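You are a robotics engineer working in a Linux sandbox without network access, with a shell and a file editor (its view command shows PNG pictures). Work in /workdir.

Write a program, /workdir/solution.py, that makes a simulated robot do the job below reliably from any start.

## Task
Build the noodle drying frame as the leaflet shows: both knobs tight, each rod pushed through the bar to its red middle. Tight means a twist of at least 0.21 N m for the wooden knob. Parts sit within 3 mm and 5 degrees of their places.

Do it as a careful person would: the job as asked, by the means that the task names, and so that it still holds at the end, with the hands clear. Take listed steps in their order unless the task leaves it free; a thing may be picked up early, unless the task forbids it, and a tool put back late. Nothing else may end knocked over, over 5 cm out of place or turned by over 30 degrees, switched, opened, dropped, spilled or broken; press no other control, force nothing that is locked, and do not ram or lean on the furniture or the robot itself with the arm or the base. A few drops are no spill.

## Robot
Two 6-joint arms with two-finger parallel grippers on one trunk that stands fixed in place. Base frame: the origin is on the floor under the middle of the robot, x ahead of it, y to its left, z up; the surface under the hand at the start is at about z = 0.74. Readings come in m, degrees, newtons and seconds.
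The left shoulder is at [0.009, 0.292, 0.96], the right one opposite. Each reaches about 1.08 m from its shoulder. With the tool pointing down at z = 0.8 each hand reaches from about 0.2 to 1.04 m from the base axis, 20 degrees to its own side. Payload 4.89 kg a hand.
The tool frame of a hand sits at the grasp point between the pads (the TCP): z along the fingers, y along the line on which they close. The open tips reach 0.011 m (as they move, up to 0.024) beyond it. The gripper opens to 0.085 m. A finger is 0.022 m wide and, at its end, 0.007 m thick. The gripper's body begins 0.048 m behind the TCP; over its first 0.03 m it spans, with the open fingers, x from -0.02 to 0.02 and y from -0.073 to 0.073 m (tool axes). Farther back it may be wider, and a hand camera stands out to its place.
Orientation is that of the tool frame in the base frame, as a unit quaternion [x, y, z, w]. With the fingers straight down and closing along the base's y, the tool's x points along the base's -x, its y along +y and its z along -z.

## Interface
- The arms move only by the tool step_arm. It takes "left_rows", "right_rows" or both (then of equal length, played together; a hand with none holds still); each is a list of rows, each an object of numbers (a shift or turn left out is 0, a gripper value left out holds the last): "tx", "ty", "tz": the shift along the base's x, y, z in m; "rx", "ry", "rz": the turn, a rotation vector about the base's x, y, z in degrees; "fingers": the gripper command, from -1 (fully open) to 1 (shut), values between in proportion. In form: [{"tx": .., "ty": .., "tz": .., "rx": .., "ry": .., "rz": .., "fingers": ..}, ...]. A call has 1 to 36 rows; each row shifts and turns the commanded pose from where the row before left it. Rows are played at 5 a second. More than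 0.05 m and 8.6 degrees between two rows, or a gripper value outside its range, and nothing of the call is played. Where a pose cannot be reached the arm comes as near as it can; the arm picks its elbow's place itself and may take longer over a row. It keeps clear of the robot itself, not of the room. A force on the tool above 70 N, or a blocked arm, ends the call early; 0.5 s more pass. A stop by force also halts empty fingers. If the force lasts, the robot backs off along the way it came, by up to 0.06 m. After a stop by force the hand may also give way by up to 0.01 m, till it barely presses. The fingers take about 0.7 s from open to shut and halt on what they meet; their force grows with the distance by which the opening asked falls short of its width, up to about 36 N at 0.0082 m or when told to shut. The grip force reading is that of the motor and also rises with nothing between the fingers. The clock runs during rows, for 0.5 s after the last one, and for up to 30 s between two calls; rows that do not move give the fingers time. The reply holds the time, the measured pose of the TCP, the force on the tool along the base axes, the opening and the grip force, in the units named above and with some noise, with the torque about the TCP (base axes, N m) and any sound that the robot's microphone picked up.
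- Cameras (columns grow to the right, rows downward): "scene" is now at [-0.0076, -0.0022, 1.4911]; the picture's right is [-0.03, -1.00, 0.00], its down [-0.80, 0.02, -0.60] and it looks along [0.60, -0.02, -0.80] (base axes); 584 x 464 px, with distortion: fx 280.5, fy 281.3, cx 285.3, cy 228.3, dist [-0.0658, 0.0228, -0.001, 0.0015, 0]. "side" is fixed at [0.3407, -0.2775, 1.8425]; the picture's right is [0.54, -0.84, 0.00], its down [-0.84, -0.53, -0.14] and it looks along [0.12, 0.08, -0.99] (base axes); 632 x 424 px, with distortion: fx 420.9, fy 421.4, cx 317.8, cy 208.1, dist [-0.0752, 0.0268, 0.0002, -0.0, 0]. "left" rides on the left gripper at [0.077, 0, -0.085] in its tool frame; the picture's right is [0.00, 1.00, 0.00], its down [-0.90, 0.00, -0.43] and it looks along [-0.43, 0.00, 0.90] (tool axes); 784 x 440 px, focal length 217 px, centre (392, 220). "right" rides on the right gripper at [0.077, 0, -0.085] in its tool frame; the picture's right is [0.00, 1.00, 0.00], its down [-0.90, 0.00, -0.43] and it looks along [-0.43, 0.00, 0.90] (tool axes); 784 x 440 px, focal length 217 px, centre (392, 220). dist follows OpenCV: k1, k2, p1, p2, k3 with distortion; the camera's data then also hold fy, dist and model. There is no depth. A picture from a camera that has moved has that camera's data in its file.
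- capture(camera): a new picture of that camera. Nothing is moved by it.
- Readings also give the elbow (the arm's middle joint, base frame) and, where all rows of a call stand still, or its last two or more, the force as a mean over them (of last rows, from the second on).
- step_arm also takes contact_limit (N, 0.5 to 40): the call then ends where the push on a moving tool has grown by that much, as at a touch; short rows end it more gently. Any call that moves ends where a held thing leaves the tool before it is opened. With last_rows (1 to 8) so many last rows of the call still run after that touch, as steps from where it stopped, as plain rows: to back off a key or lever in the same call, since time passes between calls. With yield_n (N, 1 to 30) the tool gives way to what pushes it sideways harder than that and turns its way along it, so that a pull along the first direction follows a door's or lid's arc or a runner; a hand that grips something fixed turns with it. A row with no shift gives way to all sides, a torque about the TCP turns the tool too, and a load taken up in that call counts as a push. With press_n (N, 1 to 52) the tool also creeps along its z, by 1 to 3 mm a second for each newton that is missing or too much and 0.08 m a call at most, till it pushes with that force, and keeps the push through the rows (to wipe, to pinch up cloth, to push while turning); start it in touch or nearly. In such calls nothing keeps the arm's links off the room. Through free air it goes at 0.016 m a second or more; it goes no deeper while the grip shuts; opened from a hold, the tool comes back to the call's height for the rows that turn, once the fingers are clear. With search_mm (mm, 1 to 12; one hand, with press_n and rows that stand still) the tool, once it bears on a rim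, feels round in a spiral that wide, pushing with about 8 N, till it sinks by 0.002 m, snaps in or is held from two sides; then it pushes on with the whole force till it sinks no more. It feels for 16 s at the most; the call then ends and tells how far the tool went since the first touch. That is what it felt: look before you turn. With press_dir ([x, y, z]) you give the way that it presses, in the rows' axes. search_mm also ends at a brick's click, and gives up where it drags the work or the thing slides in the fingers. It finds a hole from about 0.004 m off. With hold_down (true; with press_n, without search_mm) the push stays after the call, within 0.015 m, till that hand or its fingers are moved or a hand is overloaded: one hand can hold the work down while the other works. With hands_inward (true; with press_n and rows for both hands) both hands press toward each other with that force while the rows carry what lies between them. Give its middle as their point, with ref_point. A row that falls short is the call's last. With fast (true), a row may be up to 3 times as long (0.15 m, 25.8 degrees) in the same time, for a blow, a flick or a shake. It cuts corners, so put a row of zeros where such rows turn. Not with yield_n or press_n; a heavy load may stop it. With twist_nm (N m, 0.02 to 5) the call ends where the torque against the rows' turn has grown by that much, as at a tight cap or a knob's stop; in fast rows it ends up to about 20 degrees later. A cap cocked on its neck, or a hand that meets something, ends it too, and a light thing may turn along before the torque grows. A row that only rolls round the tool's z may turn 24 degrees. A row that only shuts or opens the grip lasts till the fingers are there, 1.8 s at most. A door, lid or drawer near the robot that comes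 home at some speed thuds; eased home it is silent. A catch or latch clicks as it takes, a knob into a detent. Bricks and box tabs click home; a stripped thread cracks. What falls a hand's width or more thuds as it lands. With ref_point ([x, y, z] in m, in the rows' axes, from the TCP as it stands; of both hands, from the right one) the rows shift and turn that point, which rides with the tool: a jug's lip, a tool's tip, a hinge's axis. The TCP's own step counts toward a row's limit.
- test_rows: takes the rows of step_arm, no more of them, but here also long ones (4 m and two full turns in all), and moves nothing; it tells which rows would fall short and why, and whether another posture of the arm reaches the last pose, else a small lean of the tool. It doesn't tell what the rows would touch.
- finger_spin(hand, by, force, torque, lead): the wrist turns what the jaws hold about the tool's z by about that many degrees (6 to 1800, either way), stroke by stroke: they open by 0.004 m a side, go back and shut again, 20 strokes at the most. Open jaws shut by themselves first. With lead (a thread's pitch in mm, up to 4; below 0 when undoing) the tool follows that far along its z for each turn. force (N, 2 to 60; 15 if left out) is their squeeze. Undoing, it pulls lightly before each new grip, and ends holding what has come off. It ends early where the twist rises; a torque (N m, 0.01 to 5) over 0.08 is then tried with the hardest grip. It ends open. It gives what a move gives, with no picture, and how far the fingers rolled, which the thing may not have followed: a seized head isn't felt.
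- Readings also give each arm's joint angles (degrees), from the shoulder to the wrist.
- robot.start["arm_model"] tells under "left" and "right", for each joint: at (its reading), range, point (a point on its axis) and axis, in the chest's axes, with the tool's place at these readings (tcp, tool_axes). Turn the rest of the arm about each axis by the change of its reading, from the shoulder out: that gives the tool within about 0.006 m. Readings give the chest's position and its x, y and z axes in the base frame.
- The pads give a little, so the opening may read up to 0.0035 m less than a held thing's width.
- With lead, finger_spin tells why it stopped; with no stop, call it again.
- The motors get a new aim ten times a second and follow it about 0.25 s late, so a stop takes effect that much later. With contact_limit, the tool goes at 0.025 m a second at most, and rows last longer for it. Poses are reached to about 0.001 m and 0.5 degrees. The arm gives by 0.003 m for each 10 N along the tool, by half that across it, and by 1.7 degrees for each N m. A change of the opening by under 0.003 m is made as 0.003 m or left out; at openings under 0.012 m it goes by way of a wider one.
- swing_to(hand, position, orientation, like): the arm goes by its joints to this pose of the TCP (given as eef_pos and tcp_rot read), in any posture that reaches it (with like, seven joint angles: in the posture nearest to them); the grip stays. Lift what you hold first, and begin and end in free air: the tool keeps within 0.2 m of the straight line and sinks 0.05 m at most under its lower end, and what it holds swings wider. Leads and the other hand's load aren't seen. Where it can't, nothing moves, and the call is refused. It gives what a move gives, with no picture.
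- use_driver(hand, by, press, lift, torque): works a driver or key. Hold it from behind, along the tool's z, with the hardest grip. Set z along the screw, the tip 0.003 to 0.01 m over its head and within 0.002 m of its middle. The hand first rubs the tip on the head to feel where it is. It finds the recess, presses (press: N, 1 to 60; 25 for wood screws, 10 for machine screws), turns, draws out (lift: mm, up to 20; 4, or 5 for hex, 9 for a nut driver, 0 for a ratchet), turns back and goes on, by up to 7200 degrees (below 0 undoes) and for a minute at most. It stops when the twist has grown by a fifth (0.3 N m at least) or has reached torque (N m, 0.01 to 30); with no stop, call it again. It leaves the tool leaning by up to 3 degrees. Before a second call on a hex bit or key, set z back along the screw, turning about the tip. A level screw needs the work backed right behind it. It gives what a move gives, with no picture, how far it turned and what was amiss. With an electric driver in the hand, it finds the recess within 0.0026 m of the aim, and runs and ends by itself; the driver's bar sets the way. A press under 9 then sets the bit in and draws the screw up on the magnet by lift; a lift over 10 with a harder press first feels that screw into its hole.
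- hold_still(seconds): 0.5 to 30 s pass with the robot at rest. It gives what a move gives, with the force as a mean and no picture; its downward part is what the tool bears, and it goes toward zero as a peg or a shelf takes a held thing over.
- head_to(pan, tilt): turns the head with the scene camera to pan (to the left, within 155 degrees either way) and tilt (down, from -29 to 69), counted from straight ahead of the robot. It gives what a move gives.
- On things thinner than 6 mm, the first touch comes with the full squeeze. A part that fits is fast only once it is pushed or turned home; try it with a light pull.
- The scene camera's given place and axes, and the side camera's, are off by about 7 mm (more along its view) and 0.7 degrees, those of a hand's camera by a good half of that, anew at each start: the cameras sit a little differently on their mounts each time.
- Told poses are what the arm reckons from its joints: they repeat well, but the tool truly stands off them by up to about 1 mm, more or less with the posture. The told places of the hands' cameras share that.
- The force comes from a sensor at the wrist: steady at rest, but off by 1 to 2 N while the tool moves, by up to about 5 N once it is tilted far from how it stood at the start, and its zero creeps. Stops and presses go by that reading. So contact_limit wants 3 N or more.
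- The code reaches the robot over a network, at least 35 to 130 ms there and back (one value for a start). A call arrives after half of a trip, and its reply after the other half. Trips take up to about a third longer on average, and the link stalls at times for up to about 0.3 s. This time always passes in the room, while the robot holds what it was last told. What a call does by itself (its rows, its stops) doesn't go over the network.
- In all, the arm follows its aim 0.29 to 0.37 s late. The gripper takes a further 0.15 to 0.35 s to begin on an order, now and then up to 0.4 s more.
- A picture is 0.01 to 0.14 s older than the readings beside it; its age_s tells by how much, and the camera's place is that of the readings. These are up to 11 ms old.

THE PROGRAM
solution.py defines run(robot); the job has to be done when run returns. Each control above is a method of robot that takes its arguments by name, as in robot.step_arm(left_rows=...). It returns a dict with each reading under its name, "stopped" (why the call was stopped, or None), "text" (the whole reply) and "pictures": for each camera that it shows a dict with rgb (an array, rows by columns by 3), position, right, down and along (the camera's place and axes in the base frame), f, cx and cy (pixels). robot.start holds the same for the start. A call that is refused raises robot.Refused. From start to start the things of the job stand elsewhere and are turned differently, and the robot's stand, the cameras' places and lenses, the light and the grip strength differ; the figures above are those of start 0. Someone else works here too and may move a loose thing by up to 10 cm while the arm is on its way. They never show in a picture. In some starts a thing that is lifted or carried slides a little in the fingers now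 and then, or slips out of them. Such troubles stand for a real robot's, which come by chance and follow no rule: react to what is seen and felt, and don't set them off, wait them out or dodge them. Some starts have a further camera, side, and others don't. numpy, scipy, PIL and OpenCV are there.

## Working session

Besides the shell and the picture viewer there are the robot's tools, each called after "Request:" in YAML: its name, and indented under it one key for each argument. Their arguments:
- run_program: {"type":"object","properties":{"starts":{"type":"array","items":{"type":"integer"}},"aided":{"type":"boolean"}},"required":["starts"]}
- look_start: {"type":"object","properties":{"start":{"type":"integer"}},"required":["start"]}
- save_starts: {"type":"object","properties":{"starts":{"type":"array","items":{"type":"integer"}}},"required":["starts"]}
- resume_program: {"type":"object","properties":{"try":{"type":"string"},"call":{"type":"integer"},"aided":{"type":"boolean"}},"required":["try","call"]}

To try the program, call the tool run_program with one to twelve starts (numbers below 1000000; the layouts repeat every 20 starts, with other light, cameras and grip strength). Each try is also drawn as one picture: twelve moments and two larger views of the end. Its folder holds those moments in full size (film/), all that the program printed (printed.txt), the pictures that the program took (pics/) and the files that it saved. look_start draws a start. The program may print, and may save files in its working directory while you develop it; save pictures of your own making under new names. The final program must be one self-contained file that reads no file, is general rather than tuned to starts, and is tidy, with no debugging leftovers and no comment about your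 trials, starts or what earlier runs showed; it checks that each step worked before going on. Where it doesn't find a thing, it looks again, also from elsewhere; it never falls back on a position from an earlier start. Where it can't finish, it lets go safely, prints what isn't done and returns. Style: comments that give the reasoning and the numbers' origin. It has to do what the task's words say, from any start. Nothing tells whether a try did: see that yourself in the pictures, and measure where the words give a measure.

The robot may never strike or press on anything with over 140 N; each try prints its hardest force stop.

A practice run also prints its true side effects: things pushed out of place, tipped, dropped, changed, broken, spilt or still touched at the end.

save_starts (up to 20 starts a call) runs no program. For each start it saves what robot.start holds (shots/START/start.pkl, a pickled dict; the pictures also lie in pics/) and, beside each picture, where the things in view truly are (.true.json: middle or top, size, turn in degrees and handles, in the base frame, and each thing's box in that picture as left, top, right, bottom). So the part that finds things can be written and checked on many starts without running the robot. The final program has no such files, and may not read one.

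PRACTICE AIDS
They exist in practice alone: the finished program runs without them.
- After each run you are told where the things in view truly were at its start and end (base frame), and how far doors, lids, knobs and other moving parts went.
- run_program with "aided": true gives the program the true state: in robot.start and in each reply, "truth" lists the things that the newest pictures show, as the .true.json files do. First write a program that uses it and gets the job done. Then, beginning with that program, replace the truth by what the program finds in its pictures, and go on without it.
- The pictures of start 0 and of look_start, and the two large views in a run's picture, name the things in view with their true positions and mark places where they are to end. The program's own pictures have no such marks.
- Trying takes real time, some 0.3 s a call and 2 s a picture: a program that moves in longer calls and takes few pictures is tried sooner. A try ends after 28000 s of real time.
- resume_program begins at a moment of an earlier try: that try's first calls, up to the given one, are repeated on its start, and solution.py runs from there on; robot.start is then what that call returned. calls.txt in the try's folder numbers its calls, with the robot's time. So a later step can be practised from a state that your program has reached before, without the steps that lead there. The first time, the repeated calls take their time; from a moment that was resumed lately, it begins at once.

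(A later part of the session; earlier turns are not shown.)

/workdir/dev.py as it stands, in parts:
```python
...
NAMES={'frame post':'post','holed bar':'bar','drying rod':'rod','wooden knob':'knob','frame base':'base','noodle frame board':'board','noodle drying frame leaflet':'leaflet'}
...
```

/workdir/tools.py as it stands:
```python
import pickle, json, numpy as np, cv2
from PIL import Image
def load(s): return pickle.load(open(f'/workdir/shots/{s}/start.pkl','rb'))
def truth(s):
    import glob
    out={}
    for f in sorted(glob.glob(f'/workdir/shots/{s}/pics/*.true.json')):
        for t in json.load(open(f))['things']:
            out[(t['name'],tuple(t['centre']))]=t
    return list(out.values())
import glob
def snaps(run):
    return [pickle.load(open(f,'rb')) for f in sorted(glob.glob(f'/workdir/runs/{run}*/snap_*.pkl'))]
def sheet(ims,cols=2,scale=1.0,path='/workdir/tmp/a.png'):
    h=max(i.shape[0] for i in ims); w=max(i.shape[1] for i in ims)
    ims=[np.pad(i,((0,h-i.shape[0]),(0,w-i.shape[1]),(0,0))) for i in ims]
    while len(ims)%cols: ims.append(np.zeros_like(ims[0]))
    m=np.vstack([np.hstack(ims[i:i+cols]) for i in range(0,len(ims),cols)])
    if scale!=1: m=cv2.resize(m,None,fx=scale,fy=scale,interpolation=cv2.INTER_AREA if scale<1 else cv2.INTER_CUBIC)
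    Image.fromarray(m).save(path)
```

```bash
cd /workdir && cat solution.py && cat lib0.py && cat tmp/t2.py tmp/t5.py tmp/t6.py && ls runs/004_start0 | head -30 && cat shots/0/pics/000_scene.true.json | head -80
```

```text
import numpy as np, cv2, pickle
from scipy.spatial.transform import Rotation as Rot
def unit(v):
    v=np.asarray(v,float); return v/np.linalg.norm(v)
def frame(z,y):
    z=unit(z); y=np.asarray(y,float); y=unit(y-z*(y@z)); return np.column_stack([np.cross(y,z),y,z])
def rot(axis,deg): return Rot.from_rotvec(unit(axis)*np.radians(deg)).as_matrix()
DOWN=frame([0,0,-1],[0,1,0])
class B:
    def __init__(s,robot):
        s.r=robot; s.last=robot.start; s.n=0
    def pose(s,h):
        return np.array(s.last[h+'_eef_pos']),Rot.from_quat(s.last[h+'_tcp_rot']).as_matrix()
    def call(s,name,**k):
        r=getattr(s.r,name)(**k)
        if 'left_eef_pos' in r: s.last=r
        return r
    def go(s,h,p=None,R=None,step=0.04,deg=8,fingers=None,**k):
        p0,R0=s.pose(h)
        p=p0 if p is None else np.array(p,float); R=R0 if R is None else R
        d=p-p0; w=np.degrees(Rot.from_matrix(R@R0.T).as_rotvec())
        n=int(max(1,np.ceil(np.linalg.norm(d)/step),np.ceil(np.linalg.norm(w)/deg)))
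        row=dict(zip(['tx','ty','tz','rx','ry','rz'],map(float,np.r_[d,w]/n)))
        if fingers is not None: row['fingers']=fingers
        while n>0:
            m=min(n,36); n-=m
            r=s.call('step_arm',**{h+'_rows':[row]*m},**k)
            if r['stopped']: print('stopped',r['stopped']); break
        return r
    def snap(s,cam,tag=''):
        r=s.call('capture',camera=cam)
        p=r['pictures'][cam]
        pickle.dump((p,{k:v for k,v in s.last.items() if k!='pictures'}),open(f'snap_{s.n:02d}_{tag}.pkl','wb')); s.n+=1
        return p
def rep(b,h,tag=''):
    r=b.last
    print(f"{tag:14s} t={r['t']} p={r[h+'_eef_pos']} q={r[h+'_tcp_rot']} F={r[h+'_contact_force']} T={r[h+'_wrist_torque']} w={r[h+'_gripper_width']} g={r[h+'_grip_force']} j={r[h+'_joint angles']} stop={r['stopped']}", {k:v for k,v in r.items() if not k.startswith(('left_','right_','chest','head','left j','right j')) and k not in ('t','text','truth','pictures','stopped')})
def grip(b,h,width=None,n=1):
    f=1.0 if width is None else 1-2*width/0.085
    return b.call('step_arm',**{h+'_rows':[{'fingers':f}]*n})
def tr(b,name=None,show=True):
    r=b.call('capture',camera='side'); T=r['truth']
    T=[t for t in T if name is None or name in t['name']]
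    if show:
        for t in T: print('     ',t['name'],t['centre'],t['yaw'],t['tilt'],{k:v for k,v in t.items() if k not in('name','centre','yaw','tilt','size','foot_top_z','box')})
    return T
def look_at(cam,target,up=(0,0,1)):
    al=unit(np.array(target)-cam); right=unit(np.cross(up,al)); down=np.cross(al,right)
    C=np.column_stack([[0,1,0],[-0.9025,0,-0.4307],[-0.4307,0,0.9025]])
    R=np.column_stack([right,down,al])@C.T
    return np.array(cam)-R@[0.077,0,-0.085],R
def fine(b,h,p,R,tol=0.0003,n=3):
    for i in range(n):
        b.go(h,p,R); b.call('step_arm',**{h+'_rows':[{}]})
        if np.linalg.norm(b.pose(h)[0]-p)<tol: break
def near(T,p): return min(T,key=lambda t:np.linalg.norm(np.array(t['centre'])-p))
def run(robot):
    b=B(robot)
    # gripper seen by the other hand
    b.go('left',[0.55,0.12,0.95],rot([0,0,1],-90)@DOWN)
    p,R=look_at([0.47,-0.14,1.05],[0.55,0.12,0.93]); b.go('right',p,R); 
    for w in (0.085,0.055,0.03,0.01,0):
        grip(b,'left',w); rep(b,'left','w'); b.snap('right')
    b.go('left',[0.55,0.12,0.95],DOWN); b.snap('right'); grip(b,'left',0.085); b.snap('right')
    b.go('right',[0.5,-0.3,1.0],DOWN)
    # knobs from the side
    for k,R0 in (([0.533,0.509,0.756],0),):
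        b.go('left',[0.5,0.51,0.95],DOWN)
        b.go('left',[0.533,0.509,0.83],DOWN); b.snap('left')
        b.go('left',[0.58,0.509,0.81],DOWN); b.snap('left')
        b.go('left',[0.54,0.509,0.805],rot([0,1,0],-40)@DOWN); b.snap('left')
    b.go('left',[0.5,0.4,0.95],DOWN); b.go('left',[0.42,0.08,0.9],DOWN)
    b.go('left',[0.425,0.08,0.825],rot([0,1,0],-40)@DOWN); b.snap('left')
    b.go('left',[0.5,0.4,1.0],DOWN)
    b.go('right',[0.48,-0.255,0.82],DOWN); b.snap('right')
    b.go('right',[0.68,-0.255,0.82],DOWN); b.snap('right')
    b.go('right',[0.48,-0.255,0.82],rot([0,1,0],-30)@DOWN); b.snap('right')
    b.go('right',[0.55,-0.255,0.95],DOWN); b.snap('right')
    tr(b,'')
import numpy as np, cv2, pickle
from scipy.spatial.transform import Rotation as Rot
def unit(v):
    v=np.asarray(v,float); return v/np.linalg.norm(v)
def frame(z,y):
    z=unit(z); y=np.asarray(y,float); y=unit(y-z*(y@z)); return np.column_stack([np.cross(y,z),y,z])
def rot(axis,deg): return Rot.from_rotvec(unit(axis)*np.radians(deg)).as_matrix()
DOWN=frame([0,0,-1],[0,1,0])
class B:
    def __init__(s,robot):
        s.r=robot; s.last=robot.start; s.n=0
    def pose(s,h):
        return np.array(s.last[h+'_eef_pos']),Rot.from_quat(s.last[h+'_tcp_rot']).as_matrix()
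    def call(s,name,**k):
        r=getattr(s.r,name)(**k)
        if 'left_eef_pos' in r: s.last=r
        return r
    def go(s,h,p=None,R=None,step=0.04,deg=8,fingers=None,**k):
        p0,R0=s.pose(h)
        p=p0 if p is None else np.array(p,float); R=R0 if R is None else R
        d=p-p0; w=np.degrees(Rot.from_matrix(R@R0.T).as_rotvec())
        n=int(max(1,np.ceil(np.linalg.norm(d)/step),np.ceil(np.linalg.norm(w)/deg)))
        row=dict(zip(['tx','ty','tz','rx','ry','rz'],map(float,np.r_[d,w]/n)))
        if fingers is not None: row['fingers']=fingers
        while n>0:
            m=min(n,36); n-=m
            r=s.call('step_arm',**{h+'_rows':[row]*m},**k)
            if r['stopped']: print('stopped',r['stopped']); break
        return r
    def snap(s,cam,tag=''):
        r=s.call('capture',camera=cam)
        p=r['pictures'][cam]
        pickle.dump((p,{k:v for k,v in s.last.items() if k!='pictures'}),open(f'snap_{s.n:02d}_{tag}.pkl','wb')); s.n+=1
        return p
def rep(b,h,tag=''):
    r=b.last
    print(f"{tag:14s} t={r['t']} p={r[h+'_eef_pos']} q={r[h+'_tcp_rot']} F={r[h+'_contact_force']} T={r[h+'_wrist_torque']} w={r[h+'_gripper_width']} g={r[h+'_grip_force']} j={r[h+'_joint angles']} stop={r['stopped']}", {k:v for k,v in r.items() if not k.startswith(('left_','right_','chest','head','left j','right j')) and k not in ('t','text','truth','pictures','stopped')})
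def grip(b,h,width=None,n=1):
    f=1.0 if width is None else 1-2*width/0.085
    return b.call('step_arm',**{h+'_rows':[{'fingers':f}]*n})
def tr(b,name=None,show=True):
    r=b.call('capture',camera='side'); T=r['truth']
    T=[t for t in T if name is None or name in t['name']]
    if show:
        for t in T: print('     ',t['name'],t['centre'],t['yaw'],t['tilt'],{k:v for k,v in t.items() if k not in('name','centre','yaw','tilt','size','foot_top_z','box')})
    return T
def look_at(cam,target,up=(0,0,1)):
    al=unit(np.array(target)-cam); right=unit(np.cross(up,al)); down=np.cross(al,right)
    C=np.column_stack([[0,1,0],[-0.9025,0,-0.4307],[-0.4307,0,0.9025]])
    R=np.column_stack([right,down,al])@C.T
    return np.array(cam)-R@[0.077,0,-0.085],R
def fine(b,h,p,R,tol=0.0003,n=3):
    for i in range(n):
        b.go(h,p,R); b.call('step_arm',**{h+'_rows':[{}]})
        if np.linalg.norm(b.pose(h)[0]-p)<tol: break
def near(T,p): return min(T,key=lambda t:np.linalg.norm(np.array(t['centre'])-p))
exec(open('/workdir/dev.py').read())
for s in range(20):
  st=load(s); A={h:Arm(st,h) for h in HANDS}; T=truth(s)
  mounts={c:Thing(T=pose()) for c in ('left','right','scene')}
  V=[mkview(st['pictures'][c],st,A,mounts) for c in ('scene','left','right')]
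  print(s,end=' ')
  for v in V:
    b=Thing('base'); t0=time.time(); search(b,[v],[],Ground(.754,[])); print(v.camera,err(b,T)[0].round(0),'%.2f %d %d %.1fs'%(b.match,b.shown,b.mark,time.time()-t0),end=' | ')
  print()
exec(open('/workdir/dev.py').read())
def setup(s,run,cal):
    st=load(s); A={h:Arm(st,h) for h in HANDS}; T=truth(s)
    mounts={c:Thing(T=pose()) for c in ('left','right','scene')}
    V=[mkview(p,d,A,mounts) for p,d in snaps(run)]+[mkview(st['pictures'][c],st,A,mounts) for c in ('left','right')]
    th=true_things(T); a,b,c=pickle.load(open(f'/workdir/tmp/{cal}.pkl','rb'))
    for v,(p,h) in zip(V,a): v.slack.pose=p; v.halo=h
    for k in b: mounts[k].pose=b[k]
    for t,p in zip(th,c): t.pose=p
    return V,th,A,mounts
def gam(im): return (255*(im/255.)**.65).astype(np.uint8)
if __name__=='__main__':
  V,th,A,mounts=setup(7,'006','cal7'); K=[t for t in th if t.kind=='knob']; P=[t for t in th if t.kind=='post']; base=[t for t in th if t.kind=='base'][0]
  ims=[draw(V[i],th,5,(K[k].pose[:3,3],500,500)) for i,k in ((8,0),(9,0),(10,1))]
  ims+=[draw(V[7],th,5,(carry(P[0].pose,np.array([[0,0,-.108]]))[0],500,500)),draw(V[8],th,5,(carry(P[0].pose,np.array([[0,0,.1]]))[0],500,500)),draw(V[12],th,4,(carry(base.pose,np.array([[.06,-.165,0]]))[0],500,500))]
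  V,th,A,mounts=setup(0,'002','cal0'); K=[t for t in th if t.kind=='knob']; P=[t for t in th if t.kind=='post']
  ims+=[draw(V[5],th,5,(K[0].pose[:3,3],500,500)),draw(V[5],th,5,(carry(P[1].pose,np.array([[0,0,-.108]]))[0],500,500)),draw(V[7],th,5,(carry(P[1].pose,np.array([[0,0,.1]]))[0],500,500))]
  sheet([gam(i) for i in ims],3,1)
exec(open('/workdir/tmp/t5.py').read().split("if __name__")[0])
from scipy.optimize import minimize
D=[]
for s,run,cal in((7,'006','cal7'),(0,'002','cal0')):
    V,th,A,mounts=setup(s,run,cal)
    if s==0: V=V[:12]+V[13:]
    for t,u in zip(th,true_things(truth(s))):
        t.pose=u.pose
        if t.kind=='knob': t.pose[2,3]=.7695 if t.pose[2,3]>.76 else .7555
    use=[t for t in th if t.kind in('base','bar','rod','post')]
    fit(V,use,{m:belief(.004,.4) for m in mounts.values()}|slacks(V),lambda:solids_of(th),(3,3,2,1.5))
    for m in mounts.values(): print(change(pose(),m.pose)*[1e3,1e3,1e3,1,1,1])
    for v in V: print(v.camera,(change(pose(),v.slack.pose)*[1e3,1e3,1e3,1,1,1]).round(2),round(v.halo,2))
    print([(t.kind,round(t.match,2)) for t in use])
    pickle.dump(([ (v.slack.pose,v.halo) for v in V[:12]]+([(pose(),0)] if s==0 else [])+[(v.slack.pose,v.halo) for v in V[12:]],{k:m.pose for k,m in mounts.items()},[t.pose for t in th]),open(f'/workdir/tmp/{cal}b.pkl','wb'))
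    D.append((V,th))
def ortho(v,T,ex,ey,w,h,res=0.00008):
    a,b=np.meshgrid((np.arange(w)-w/2)*res,(np.arange(h)-h/2)*res)
    P=np.array(T)+a[...,None]*np.array(ex)+b[...,None]*np.array(ey)
    im=np.clip(v.colour(v.pixels(carry(inv(v.eye),P))),0,255).astype(np.uint8); im=gam(im)
    for k in range(-20,21):
        c=(0,0,255) if k==0 else (0,255,0)
        x=int(w/2+k*.005/res);y=int(h/2+k*.005/res)
        if 0<=x<w: im[::8,x]=c
        if 0<=y<h: im[y,::8]=c
    return im
V,th=D[0]; K=[t for t in th if t.kind=='knob']; P=[t for t in th if t.kind=='post']
ims=[draw(V[i],th,5,(K[k].pose[:3,3],500,500)) for i,k in ((8,0),(9,0),(10,1))]
ims+=[draw(V[7],th,5,(carry(P[0].pose,np.array([[0,0,-.108]]))[0],500,500))]
V,th=D[1]; K=[t for t in th if t.kind=='knob']; P=[t for t in th if t.kind=='post']
ims+=[draw(V[5],th,5,(K[0].pose[:3,3],500,500)),draw(V[7],th,5,(carry(P[1].pose,np.array([[0,0,.1]]))[0],500,500))]
ims=[gam(i) for i in ims]
ims+=[ortho(V[5],carry(P[1].pose,np.array([[-.008,0,-.108]]))[0],Y,X,500,500),ortho(V[6],carry(P[1].pose,np.array([[0,0,.105]]))[0],Y,X,500,500),ortho(V[6],carry(P[1].pose,np.array([[-.012,0,.08]]))[0],Y,X,500,500)]
sheet(ims,3,1)
calls.txt
film
film.png
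pics
printed.txt
snap_00_.pkl
snap_01_.pkl
snap_02_.pkl
snap_03_.pkl
snap_04_.pkl
snap_05_.pkl
snap_06_.pkl
snap_07_.pkl
snap_08_.pkl
snap_09_.pkl
snap_10_.pkl
snap_11_.pkl
snap_12_.pkl
snap_13_.pkl
snap_14_.pkl
snap_15_.pkl
snap_16_.pkl
snap_17_.pkl
snap_18_.pkl
snap_19_.pkl
snap_20_.pkl
snap_21_.pkl
snap_22_.pkl
snap_23_.pkl
snap_24_.pkl
{"time_s": 0.0, "things": [{"name": "frame post", "centre": [0.539, 0.31, 0.766], "size": [0.032, 0.024, 0.242], "yaw": -90.0, "tilt": 90, "foot_top_z": [0.754, 0.778], "box": [167, 201, 190, 263]}, {"name": "frame post", "centre": [0.539, 0.235, 0.766], "size": [0.032, 0.024, 0.242], "yaw": -90.0, "tilt": 90, "foot_top_z": [0.754, 0.778], "box": [191, 201, 212, 262]}, {"name": "holed bar", "centre": [0.65, -0.05, 0.768], "size": [0.34, 0.03, 0.028], "yaw": -90.0, "tilt": 0, "foot_top_z": [0.754, 0.782], "box": [239, 195, 339, 207]}, {"name": "drying rod", "centre": [0.55, -0.268, 0.771], "size": [0.01, 0.01, 0.22], "yaw": -90.0, "tilt": 90, "foot_top_z": [0.766, 0.776], "box": [350, 197, 365, 252]}, {"name": "drying rod", "centre": [0.55, -0.303, 0.771], "size": [0.01, 0.01, 0.22], "yaw": -90.0, "tilt": 90, "foot_top_z": [0.766, 0.776], "box": [360, 197, 376, 252]}, {"name": "drying rod", "centre": [0.55, -0.338, 0.771], "size": [0.01, 0.01, 0.22], "yaw": -90.0, "tilt": 90, "foot_top_z": [0.766, 0.776], "box": [370, 197, 387, 252]}, {"name": "drying rod", "centre": [0.55, -0.373, 0.771], "size": [0.01, 0.01, 0.22], "yaw": -90.0, "tilt": 90, "foot_top_z": [0.766, 0.776], "box": [380, 197, 399, 252]}, {"name": "drying rod", "centre": [0.55, -0.408, 0.771], "size": [0.01, 0.01, 0.22], "yaw": -90.0, "tilt": 90, "foot_top_z": [0.766, 0.776], "box": [389, 197, 409, 251]}, {"name": "drying rod", "centre": [0.55, -0.443, 0.771], "size": [0.01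, 0.01, 0.22], "yaw": -90.0, "tilt": 90, "foot_top_z": [0.766, 0.776], "box": [399, 197, 420, 251]}, {"name": "wooden knob", "centre": [0.392, 0.119, 0.769], "size": [0.032, 0.032, 0.031], "yaw": -152.0, "tilt": 0, "foot_top_z": [0.754, 0.785], "box": [229, 260, 240, 273]}, {"name": "wooden knob", "centre": [0.706, 0.13, 0.769], "size": [0.032, 0.032, 0.031], "yaw": 92.0, "tilt": 0, "foot_top_z": [0.754, 0.785], "box": [234, 185, 243, 195]}, {"name": "frame base", "centre": [0.505, -0.05, 0.767], "size": [0.34, 0.13, 0.026], "yaw": -90.0, "tilt": 0, "foot_top_z": [0.754, 0.78], "box": [235, 216, 349, 255]}, {"name": "noodle frame board", "centre": [0.55, -0.05, 0.755], "size": [0.84, 0.32, 0.03], "yaw": -90.0, "tilt": 0, "foot_top_z": [0.74, 0.77], "box": [152, 191, 429, 273]}, {"name": "noodle drying frame leaflet", "centre": [0.918, -0.294, 0.873], "size": [0.42, 0.193, 0.265], "yaw": -77.0, "tilt": 0, "foot_top_z": [0.74, 1.005], "box": [291, 82, 407, 182]}]}
```

View /workdir/start0/pics/000_scene.png

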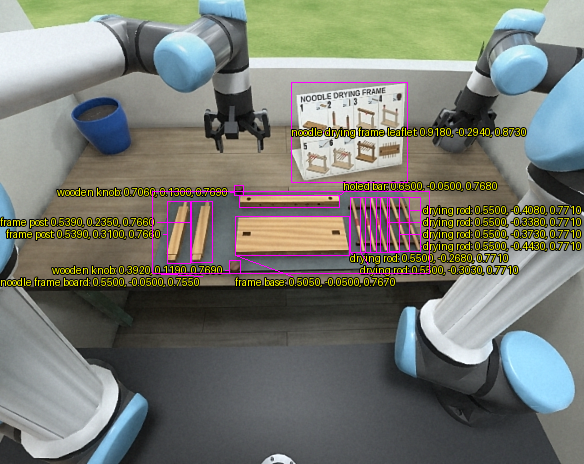

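```bash
cd /workdir && cat > tmp/l2.py <<'E'
exec(open('/workdir/dev.py').read())
for s in range(20):
    T=truth(s); st=load(s)
    g=lambda k:[t for t in T if NAMES[t['name']]==k]
    f=lambda t:'(%.3f %.3f %.3f y%d t%d)'%(*t['centre'],t['yaw'],t['tilt'])
    print(s,'base',f(g('base')[0]),'bar',*map(f,g('bar')),'knobs',*map(f,g('knob')),'leaf',*map(f,g('leaflet')),'\n      posts',*map(f,g('post')),'L',st['left_eef_pos'],'R',st['right_eef_pos'],'chest',st['chest position'],'head',st['head pan, tilt'],list(st['pictures']))
st=load(0); print(st['arm_model']['left']); print([k for k in st])
E
python3 tmp/l2.py; cat runs/004_start0/printed.txt | cut -c1-330 | head -60
```

```text
0 base (0.505 -0.050 0.767 y-90 t0) bar (0.650 -0.050 0.768 y-90 t0) knobs (0.392 0.119 0.769 y-152 t0) (0.706 0.130 0.769 y92 t0) leaf (0.918 -0.294 0.873 y-77 t0) 
      posts (0.539 0.310 0.766 y-90 t90) (0.539 0.235 0.766 y-90 t90) L [0.5552, 0.0811, 1.0675] R [0.6268, -0.4955, 1.0306] chest [-0.0002, 0.0001, 0.96] head [-1.6, 53.5] ['scene', 'right', 'left', 'side']
1 base (0.505 0.050 0.767 y-90 t0) bar (0.650 0.050 0.768 y-90 t0) knobs (0.399 0.043 0.769 y-67 t0) (0.469 0.272 0.769 y-55 t0) leaf (0.853 -0.173 0.873 y-84 t0) 
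      posts (0.539 0.410 0.766 y-90 t90) (0.539 0.335 0.766 y-90 t90) L [0.5594, 0.2741, 1.0217] R [0.6789, -0.2807, 1.0534] chest [0.0001, -0.0001, 0.96] head [3.4, 54.1] ['scene', 'right', 'left', 'side']
2 base (0.505 -0.050 0.767 y-90 t0) bar (0.689 -0.069 0.768 y-81 t0) knobs (0.457 0.364 0.769 y-65 t0) (0.607 -0.063 0.769 y-94 t0) leaf (0.869 -0.372 0.873 y-88 t0) 
      posts (0.539 0.310 0.766 y-90 t90) (0.539 0.235 0.766 y-90 t90) L [0.552, 0.096, 1.0959] R [0.6714, -0.4281, 1.0773] chest [-0.0, -0.0001, 0.9598] head [-3.8, 52.5] ['scene', 'right', 'left', 'side']
3 base (0.455 0.050 0.767 y-90 t0) bar (0.600 0.050 0.768 y-90 t0) knobs (0.380 0.265 0.769 y92 t0) (0.557 0.464 0.769 y86 t0) leaf (0.866 -0.192 0.873 y-82 t0) 
      posts (0.489 0.410 0.766 y-90 t90) (0.489 0.335 0.766 y-90 t90) L [0.6226, 0.3304, 1.0904] R [0.5182, -0.2132, 1.0937] chest [0.0, 0.0002, 0.9601] head [5.9, 54.3] ['scene', 'right', 'left', 'side']
4 base (0.505 0.050 0.767 y-90 t0) bar (0.672 0.116 0.768 y-85 t0) knobs (0.405 0.282 0.769 y45 t0) (0.580 0.268 0.769 y-90 t0) leaf (0.897 -0.221 0.873 y-103 t0) 
      posts (0.539 0.410 0.766 y-90 t90) (0.539 0.335 0.766 y-90 t90) L [0.6085, 0.2253, 1.0414] R [0.593, -0.2517, 1.0223] chest [-0.0, 0.0001, 0.9601] head [0.4, 54.0] ['scene', 'right', 'left', 'side']
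5 base (0.455 0.100 0.767 y-90 t0) bar (0.577 0.113 0.768 y92 t0) knobs (0.349 0.230 0.769 y162 t0) (0.706 0.161 0.756 y-84 t180) leaf (0.804 -0.209 0.873 y-83 t0) 
      posts (0.489 0.460 0.766 y-90 t90) (0.489 0.385 0.766 y-90 t90) L [0.5753, 0.3314, 1.1064] R [0.5411, -0.1464, 1.0572] chest [-0.0001, -0.0001, 0.9601] head [5.5, 54.1] ['scene', 'right', 'left', 'side']
6 base (0.455 -0.050 0.767 y-90 t0) bar (0.624 -0.072 0.768 y-79 t0) knobs (0.427 0.384 0.756 y130 t5) (0.348 -0.026 0.769 y-61 t0) leaf 
      posts (0.489 0.310 0.766 y-90 t90) (0.489 0.235 0.766 y-90 t90) L [0.5575, 0.0537, 1.0292] R [0.4584, -0.3862, 1.1014] chest [0.0002, 0.0, 0.96] head [-1.5, 55.7] ['scene', 'right', 'left', 'side']
7 base (0.505 0.050 0.767 y-90 t0) bar (0.650 0.050 0.768 y-90 t0) knobs (0.533 0.509 0.756 y4 t180) (0.401 0.080 0.769 y-38 t0) leaf (0.918 -0.178 0.873 y-107 t0) 
      posts (0.539 0.410 0.766 y-90 t90) (0.539 0.335 0.766 y-90 t90) L [0.5351, 0.1676, 1.1001] R [0.6286, -0.2976, 1.0326] chest [-0.0, -0.0, 0.9601] head [6.2, 53.3] ['scene', 'right', 'left', 'side']
8 base (0.455 0.000 0.767 y-90 t0) bar (0.600 0.000 0.768 y-90 t0) knobs (0.634 0.233 0.769 y24 t0) (0.697 0.135 0.756 y-54 t180) leaf (0.780 -0.212 0.873 y-88 t0) 
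      posts (0.489 0.360 0.766 y-90 t90) (0.489 0.285 0.766 y-90 t90) L [0.5671, 0.1845, 1.0927] R [0.6096, -0.3046, 1.0174] chest [0.0002, -0.0001, 0.96] head [3.5, 54.2] ['scene', 'right', 'left', 'side']
9 base (0.505 0.050 0.767 y-90 t0) bar (0.691 0.067 0.768 y-79 t0) knobs (0.604 0.017 0.769 y-170 t0) (0.479 0.281 0.769 y124 t0) leaf (0.888 -0.223 0.873 y-79 t0) 
      posts (0.539 0.410 0.766 y-90 t90) (0.539 0.335 0.766 y-90 t90) L [0.6126, 0.2998, 1.0851] R [0.6211, -0.2598, 1.0173] chest [-0.0001, 0.0001, 0.9601] head [2.9, 51.7] ['scene', 'right', 'left', 'side']
10 base (0.455 0.000 0.767 y-90 t0) bar (0.617 0.016 0.768 y-86 t0) knobs (0.342 0.230 0.769 y-85 t0) (0.553 0.220 0.769 y-64 t0) leaf (0.814 -0.271 0.873 y-100 t0) 
      posts (0.489 0.360 0.766 y-90 t90) (0.489 0.285 0.766 y-90 t90) L [0.5455, 0.1282, 1.0854] R [0.5504, -0.2547, 1.0102] chest [-0.0002, -0.0002, 0.9602] head [-3.5, 56.8] ['scene', 'right', 'left', 'side']
11 base (0.505 0.050 0.767 y-90 t0) bar (0.667 0.074 0.768 y-104 t0) knobs (0.556 0.505 0.756 y-97 t180) (0.395 0.220 0.769 y63 t0) leaf (0.844 -0.179 0.873 y-92 t0) 
      posts (0.539 0.410 0.766 y-90 t90) (0.539 0.335 0.766 y-90 t90) L [0.6114, 0.2945, 1.0298] R [0.5763, -0.3128, 1.0903] chest [-0.0001, -0.0001, 0.9602] head [4.1, 52.6] ['scene', 'right', 'left', 'side']
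12 base (0.405 0.050 0.767 y-90 t0) bar (0.589 0.028 0.768 y-100 t0) knobs (0.299 0.228 0.769 y-7 t0) (0.293 0.132 0.769 y89 t0) leaf (0.808 -0.227 0.873 y-71 t0) 
      posts (0.439 0.410 0.766 y-90 t90) (0.439 0.335 0.766 y-90 t90) L [0.5339, 0.1698, 1.1025] R [0.7266, -0.311, 0.9997] chest [-0.0, 0.0001, 0.9599] head [4.3, 57.0] ['scene', 'right', 'left', 'side']
13 base (0.505 -0.050 0.767 y-90 t0) bar (0.650 -0.050 0.768 y-90 t0) knobs (0.401 0.101 0.769 y-141 t0) (0.611 0.361 0.769 y-102 t0) leaf (0.836 -0.381 0.873 y-89 t0) 
      posts (0.539 0.310 0.766 y-90 t90) (0.539 0.235 0.766 y-90 t90) L [0.5932, 0.1423, 1.0358] R [0.5465, -0.388, 1.0646] chest [0.0, 0.0, 0.9601] head [-5.4, 53.6] ['scene', 'right', 'left', 'side']
14 base (0.455 0.050 0.767 y-90 t0) bar (0.600 0.050 0.768 y-90 t0) knobs (0.353 0.180 0.769 y133 t0) (0.490 0.270 0.769 y-19 t0) leaf (0.773 -0.192 0.873 y-90 t0) 
      posts (0.489 0.410 0.766 y-90 t90) (0.489 0.335 0.766 y-90 t90) L [0.5733, 0.2407, 1.0635] R [0.5727, -0.2005, 1.0322] chest [0.0001, -0.0001, 0.9599] head [6.4, 55.6] ['scene', 'right', 'left', 'side']
15 base (0.455 0.050 0.767 y-90 t0) bar (0.602 0.077 0.768 y97 t0) knobs (0.477 0.258 0.769 y-109 t0) (0.526 0.483 0.757 y-149 t8) leaf (0.839 -0.189 0.873 y-107 t0) 
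      posts (0.489 0.410 0.766 y-90 t90) (0.489 0.335 0.766 y-90 t90) L [0.6346, 0.3303, 1.0369] R [0.6265, -0.2814, 1.0063] chest [0.0001, 0.0001, 0.96] head [6.7, 54.8] ['scene', 'right', 'left', 'side']
16 base (0.505 0.150 0.767 y-90 t0) bar (0.665 0.143 0.768 y-90 t0) knobs (0.395 0.312 0.769 y81 t0) (0.656 0.359 0.769 y61 t0) leaf (0.873 -0.134 0.873 y-102 t0) 
      posts (0.539 0.510 0.766 y-90 t90) (0.539 0.435 0.766 y-90 t90) L [0.5661, 0.3121, 1.0903] R [0.6433, -0.1695, 1.0012] chest [-0.0001, -0.0001, 0.9603] head [15.1, 53.4] ['scene', 'right', 'left', 'side']
17 base (0.505 0.050 0.767 y-90 t0) bar (0.666 0.033 0.768 y88 t0) knobs (0.800 0.099 0.755 y-83 t70) (0.646 0.270 0.769 y16 t0) leaf (0.857 -0.192 0.873 y-86 t0) 
      posts (0.539 0.410 0.766 y-90 t90) (0.539 0.335 0.766 y-90 t90) L [0.532, 0.1788, 1.0748] R [0.6076, -0.2116, 1.0771] chest [-0.0001, -0.0, 0.9599] head [4.6, 50.3] ['scene', 'right', 'left', 'side']
18 base (0.505 0.050 0.767 y-90 t0) bar (0.633 0.065 0.768 y100 t0) knobs (0.517 0.260 0.769 y111 t0) (0.448 0.268 0.769 y75 t0) leaf (0.845 -0.157 0.873 y-93 t0) 
      posts (0.539 0.410 0.766 y-90 t90) (0.539 0.335 0.766 y-90 t90) L [0.5123, 0.2274, 1.0981] R [0.5641, -0.1891, 1.0307] chest [0.0001, 0.0, 0.9602] head [1.8, 53.2] ['scene', 'right', 'left', 'side']
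19 base (0.505 0.100 0.767 y-90 t0) bar (0.728 0.068 0.754 y-90 t0) knobs (0.632 0.127 0.769 y17 t0) (0.657 0.291 0.769 y59 t0) leaf (0.878 -0.196 0.873 y-86 t0) 
      posts (0.539 0.460 0.766 y-90 t90) (0.539 0.385 0.766 y-90 t90) L [0.6137, 0.3226, 1.1042] R [0.5272, -0.1912, 1.0882] chest [-0.0001, 0.0001, 0.96] head [7.1, 51.0] ['scene', 'right', 'left', 'side']
{'at': [21.44, 13.26, 0.0, 86.18, 99.51, 89.97, 21.41], 'range': [[-170.0, 170.0], [-95.0, 112.0], [0.0, 0.0], [2.0, 164.0], [-66.0, 273.0], [-170.0, 170.0], [-175.0, 175.0]], 'point': [[0.06, 0.42, 0.0], [0.0095, 0.2916, 0.0], [0.0095, 0.2916, 0.0], [0.1482, 0.3778, 0.4137], [0.5081, 0.2365, 0.3494], [0.4617, 0.1182, 0.3494], [0.5549, 0.0816, 0.2495]], 'axis': [[0.0, 0.0, -1.0], [0.3656, 0.9308, 0.0], [0.0, 0.0, 0.0], [0.3656, 0.9308, 0.0], [-0.3656, -0.9308, 0.0], [0.9308, -0.3656, 0.0012], [-0.0009, 0.001, 1.0]], 'slides': [False, False, False, False, False, False, False], 'tcp': [0.555, 0.0814, 0.1074], 'tool_axes': [[-1.0, 0.0007, -0.0009], [0.0007, 1.0, -0.001], [0.0009, -0.001, -1.0]]}
['stopped', 'text', 't', 'left_eef_pos', 'left_tcp_rot', 'left_contact_force', 'left_wrist_torque', 'left_gripper_width', 'left_grip_force', 'left_joint angles', 'left_elbow', 'right_eef_pos', 'right_tcp_rot', 'right_contact_force', 'right_wrist_torque', 'right_gripper_width', 'right_grip_force', 'right_joint angles', 'right_elbow', 'chest position', 'chest axes', 'head pan, tilt', 'pictures', 'arm_model']
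      holed bar [0.65, -0.05, 0.768] -90.0 0 {}
      holed bar [0.65, -0.05, 0.768] -90.0 0 {}
      holed bar [0.65, -0.05, 0.768] -90.0 0 {}
      holed bar [0.65, -0.05, 0.768] -90.0 0 {}
down           t=108.4 p=[0.65, -0.0499, 0.7817] q=[0.707, 0.707, -0.001, -0.001] F=[0.0, 0.4, 0.6] T=[-0.04, -0.01, -0.03] w=0.06 g=0.0 j=[28.3, 48.3, 0.0, 75.6, 123.8, 90.0, -61.7] stop=None {}
grip           t=110.0 p=[0.65, -0.0499, 0.7819] q=[0.707, 0.707, -0.001, -0.001] F=[-0.4, 0.8, 0.6] T=[-0.08, -0.06, -0.04] w=0.03 g=35.9 j=[28.3, 48.3, 0.0, 75.6, 123.8, 90.0, -61.7] stop=None {}
      holed bar [0.649, -0.05, 0.768] -90.0 0 {}
lift           t=113.1 p=[0.6796, -0.0507, 1.0496] q=[0.707, 0.707, 0.0, 0.0] F=[0.0, 0.4, -1.8] T=[-0.02, 0.0, -0.04] w=0.03 g=35.6 j=[27.3, 40.2, 0.0, 48.8, 89.0, 90.0, -62.7] stop=None {}
      holed bar [0.679, -0.051, 1.036] -90.0 0 {}
over           t=120.1 p=[0.5069, -0.0493, 1.0385] q=[0.707, 0.707, 0.0, 0.001] F=[0.0, 0.2, -1.6] T=[-0.01, 0.0, -0.01] w=0.03 g=36.0 j=[34.5, 20.6, 0.0, 80.8, 101.5, 90.0, -55.6] stop=None {}
      holed bar [0.506, -0.049, 1.025] -90.0 0 {}
look           t=122.9 p=[0.474, -0.2287, 1.0575] q=[-0.475, 0.788, 0.199, 0.338] F=[-0.5, -0.6, -0.1] T=[0.04, -0.07, 0.0] w=0.0852 g=0.1 j=[-17.2, -21.4, 0.0, 134.0, 124.0, 44.9, -74.6] stop=None {}
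in0            t=124.3 p=[0.5067, -0.0491, 1.0352] q=[0.707, 0.707, 0.0, 0.001] F=[0.2, 0.2, -1.9] T=[0.0, 0.03, 0.02] w=0.03 g=35.9 j=[34.5, 20.7, 0.0, 81.2, 101.9, 90.0, -55.6] stop=None {}
in1            t=125.6 p=[0.5066, -0.0493, 1.0321] q=[0.707, 0.707, 0.0, 0.001] F=[0.1, 0.4, -1.9] T=[-0.03, 0.02, -0.02] w=0.03 g=36.2 j=[34.5, 20.7, 0.0, 81.5, 102.3, 90.0, -55.6] stop=None {}
in2            t=126.9 p=[0.5067, -0.0494, 1.0291] q=[0.707, 0.707, 0.0, 0.001] F=[0.1, 0.3, -1.6] T=[-0.01, 0.03, 0.0] w=0.03 g=35.8 j=[34.5, 20.8, 0.0, 81.9, 102.8, 90.0, -55.6] stop=None {}
in3            t=128.1 p=[0.5068, -0.0492, 1.0261] q=[0.707, 0.707, 0.0, 0.001] F=[0.1, 0.4, -1.3] T=[-0.06, 0.01, -0.02] w=0.03 g=35.8 j=[34.5, 20.9, 0.0, 82.2, 103.2, 90.0, -55.5] stop=None {}
in4            t=129.4 p=[0.5067, -0.0492, 1.0233] q=[0.707, 0.707, 0.0, 0.001] F=[-0.1, 0.2, -1.5] T=[0.0, -0.02, 0.0] w=0.03 g=35.6 j=[34.5, 21.0, 0.0, 82.5, 103.6, 90.0, -55.5] stop=None {}
in5            t=130.7 p=[0.5067, -0.0493, 1.0204] q=[0.707, 0.707, 0.0, 0.001] F=[-0.4, 0.3, -1.9] T=[-0.05, -0.03, 0.01] w=0.03 g=35.5 j=[34.5, 21.1, 0.0, 82.8, 104.0, 90.0, -55.5] stop=None {}
in6            t=132.0 p=[0.5068, -0.0494, 1.017] q=[0.707, 0.707, 0.0, 0.001] F=[-0.1, -0.1, -1.5] T=[0.03, -0.01, -0.01] w=0.03 g=35.9 j=[34.5, 21.2, 0.0, 83.1, 104.4, 90.0, -55.5] stop=None {}
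in7            t=133.3 p=[0.5068, -0.0494, 1.014] q=[0.707, 0.707, 0.0, 0.001] F=[0.0, 0.1, -1.7] T=[0.0, 0.02, -0.01] w=0.03 g=35.6 j=[34.5, 21.3, 0.0, 83.4, 104.8, 90.0, -55.5] stop=None {}
in8            t=134.5 p=[0.5066, -0.0497, 1.0112] q=[0.707, 0.707, 0.0, 0.001] F=[0.0, 0.3, -1.4] T=[-0.04, 0.02, -0.02] w=0.03 g=35.7 j=[34.5, 21.4, 0.0, 83.7, 105.2, 90.0, -55.5] stop=None {}
in9            t=135.8 p=[0.5064, -0.0496, 1.008] q=[0.707, 0.707, 0.0, 0.001] F=[0.0, 0.2, -1.6] T=[-0.02, 0.0, -0.03] w=0.03 g=35.9 j=[34.5, 21.6, 0.0, 84.0, 105.6, 90.0, -55.5] stop=None {}
in10           t=137.1 p=[0.5063, -0.0495, 1.0053] q=[0.707, 0.707, 0.0, 0.001] F=[0.2, 0.2, -1.7] T=[0.01, 0.03, -0.01] w=0.03 g=35.8 j=[34.5, 21.7, 0.0, 84.3, 106.0, 90.0, -55.5] stop=None {}
in11           t=138.4 p=[0.5066, -0.0496, 1.0022] q=[0.707, 0.707, 0.0, 0.001] F=[0.0, 0.3, -1.2] T=[-0.05, 0.01, -0.02] w=0.03 g=35.3 j=[34.5, 21.8, 0.0, 84.6, 106.4, 90.0, -55.5] stop=None {}
in12           t=139.7 p=[0.5065, -0.0497, 0.9991] q=[0.707, 0.707, 0.0, 0.001] F=[-0.2, 0.3, -1.4] T=[-0.02, -0.02, -0.01] w=0.03 g=35.6 j=[34.5, 21.9, 0.0, 84.9, 106.9, 90.0, -55.5] stop=None {}
in13           t=140.9 p=[0.5064, -0.0497, 0.9978] q=[0.707, 0.707, 0.0, 0.0] F=[-0.7, 0.4, 2.9] T=[0.0, 0.02, 0.01] w=0.03 g=36.0 j=[34.5, 22.0, 0.0, 85.0, 107.0, 89.9, -55.5] stop=None {}
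in14           t=142.2 p=[0.5063, -0.0497, 0.9978] q=[0.707, 0.707, 0.0, 0.0] F=[-1.3, 1.3, 9.6] T=[-0.02, 0.11, 0.0] w=0.03 g=35.7 j=[34.5, 22.0, 0.0, 85.0, 107.0, 90.0, -55.5] stop=None {}
in15           t=143.5 p=[0.5063, -0.0497, 0.9977] q=[0.707, 0.707, 0.0, 0.0] F=[-1.7, 1.7, 15.7] T=[0.08, 0.18, 0.01] w=0.03 g=35.6 j=[34.5, 22.0, 0.0, 85.0, 107.0, 90.0, -55.5] stop=None {}
      holed bar [0.506, -0.05, 0.984] -90.0 0 {}
      holed bar [0.506, -0.05, 0.984] -90.0 0 {}
      frame post [0.505, 0.09, 0.884] -90.0 0 {}
      frame post [0.505, -0.19, 0.884] -90.0 0 {}
      wooden knob [0.392, 0.119, 0.769] -152.0 0 {}
      wooden knob [0.706, 0.13, 0.769] 92.0 0 {}
      wooden knob [0.392, 0.119, 0.769] -152.0 0 {}
      wooden knob [0.706, 0.13, 0.769] 92.0 0 {}
      wooden knob [0.392, 0.119, 0.769] -152.0 0 {}
      wooden knob [0.706, 0.13, 0.769] 92.0 0 {}
grip           t=160.2 p=[0.7061, 0.1308, 0.7833] q=[0.001, 1.0, -0.003, -0.001] F=[0.5, 0.2, 0.6] T=[-0.01, 0.05, 0.0] w=0.0316 g=35.7 j=[13.1, 42.9, 0.0, 85.9, 128.9, 89.7, 13.0] stop=None {}
      wooden knob [0.392, 0.119, 0.769] -152.0 0 {}
      wooden knob [0.706, 0.131, 0.77] 92.0 0 {}
      wooden knob [0.392, 0.119, 0.769] -152.0 0 {}
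      wooden knob [0.705, 0.13, 1.061] 99.0 1 {}
over           t=170.5 p=[0.5049, -0.1908, 1.0399] q=[0.0, 1.0, 0.001, 0.002] F=[-0.3, 0.8, -2.2] T=[0.02, -0.02, 0.01] w=0.0316 g=35.7 j=[43.8, 36.3, 0.0, 56.7, 93.2, 90.3, 43.8] stop=None {}
      wooden knob [0.392, 0.119, 0.769] -152.0 0 {}
      wooden knob [0.505, -0.191, 1.02] 99.0 0 {}
in0            t=172.0 p=[0.5049, -0.1907, 1.0396] q=[0.0, 1.0, 0.001, 0.002] F=[0.0, 1.1, 2.3] T=[0.02, -0.02, 0.02] w=0.0316 g=35.4 j=[43.8, 36.3, 0.0, 56.8, 93.3, 90.3, 43.8] stop=None {}
in1            t=173.3 p=[0.5048, -0.1906, 1.0396] q=[0.0, 1.0, 0.0, 0.002] F=[-0.2, 1.0, 4.9] T=[0.01, -0.04, 0.0] w=0.0316 g=36.2 j=[43.8, 36.3, 0.0, 56.9, 93.4, 90.3, 43.8] stop=None {}
in2            t=174.6 p=[0.5048, -0.1905, 1.0396] q=[0.0, 1.0, 0.0, 0.004] F=[0.0, 0.9, 7.2] T=[0.01, -0.01, 0.0] w=0.0316 g=35.9 j=[43.8, 36.2, 0.0, 57.0, 93.4, 90.3, 43.8] stop=None {}
      wooden knob [0.392, 0.119, 0.769] -152.0 0 {}
      wooden knob [0.505, -0.191, 1.019] 99.0 0 {}
spin           t=235.8 p=[0.5035, -0.1905, 1.0408] q=[1.0, 0.002, 0.007, 0.008] F=[-0.2, 1.3, 1.9] T=[-0.16, -0.05, -0.02] w=0.0464 g=0.0 j=[43.7, 35.4, 0.0, 58.3, 94.9, 89.8, -136.1] stop=None {'fingers rolled': 720.0, 'strokes': 7}
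['t: 235.8', 'fingers rolled: 720.0', 'strokes: 7']
      wooden knob [0.392, 0.119, 0.769] -152.0 0 {}
      wooden knob [0.505, -0.19, 1.017] 100.0 0 {}
spin           t=305.1 p=[0.504, -0.1895, 1.0447] q=[0.985, -0.17, 0.004, 0.005] F=[-0.2, 0.4, -0.3] T=[-0.05, -0.03, -0.01] w=0.0852 g=0.0 j=[43.6, 35.5, 0.0, 57.5, 93.8, 89.8, -156.0] stop=None {'fingers rolled': 380.0, 'strokes': 3}
['t: 305.1', 'fingers rolled: 380.0', 'strokes: 3']
      wooden knob [0.392, 0.119, 0.769] -152.0 0 {}
      wooden knob [0.505, -0.19, 1.016] 81.0 0 {}
spin           t=358.6 p=[0.5043, -0.1878, 1.0444] q=[0.986, -0.166, 0.002, 0.001] F=[-0.2, 0.4, -0.2] T=[-0.03, -0.05, -0.02] w=0.0452 g=0.0 j=[43.6, 35.8, 0.0, 56.9, 92.9, 90.0, -155.5] stop=None {'fingers rolled': 720.0, 'strokes': 5}
```

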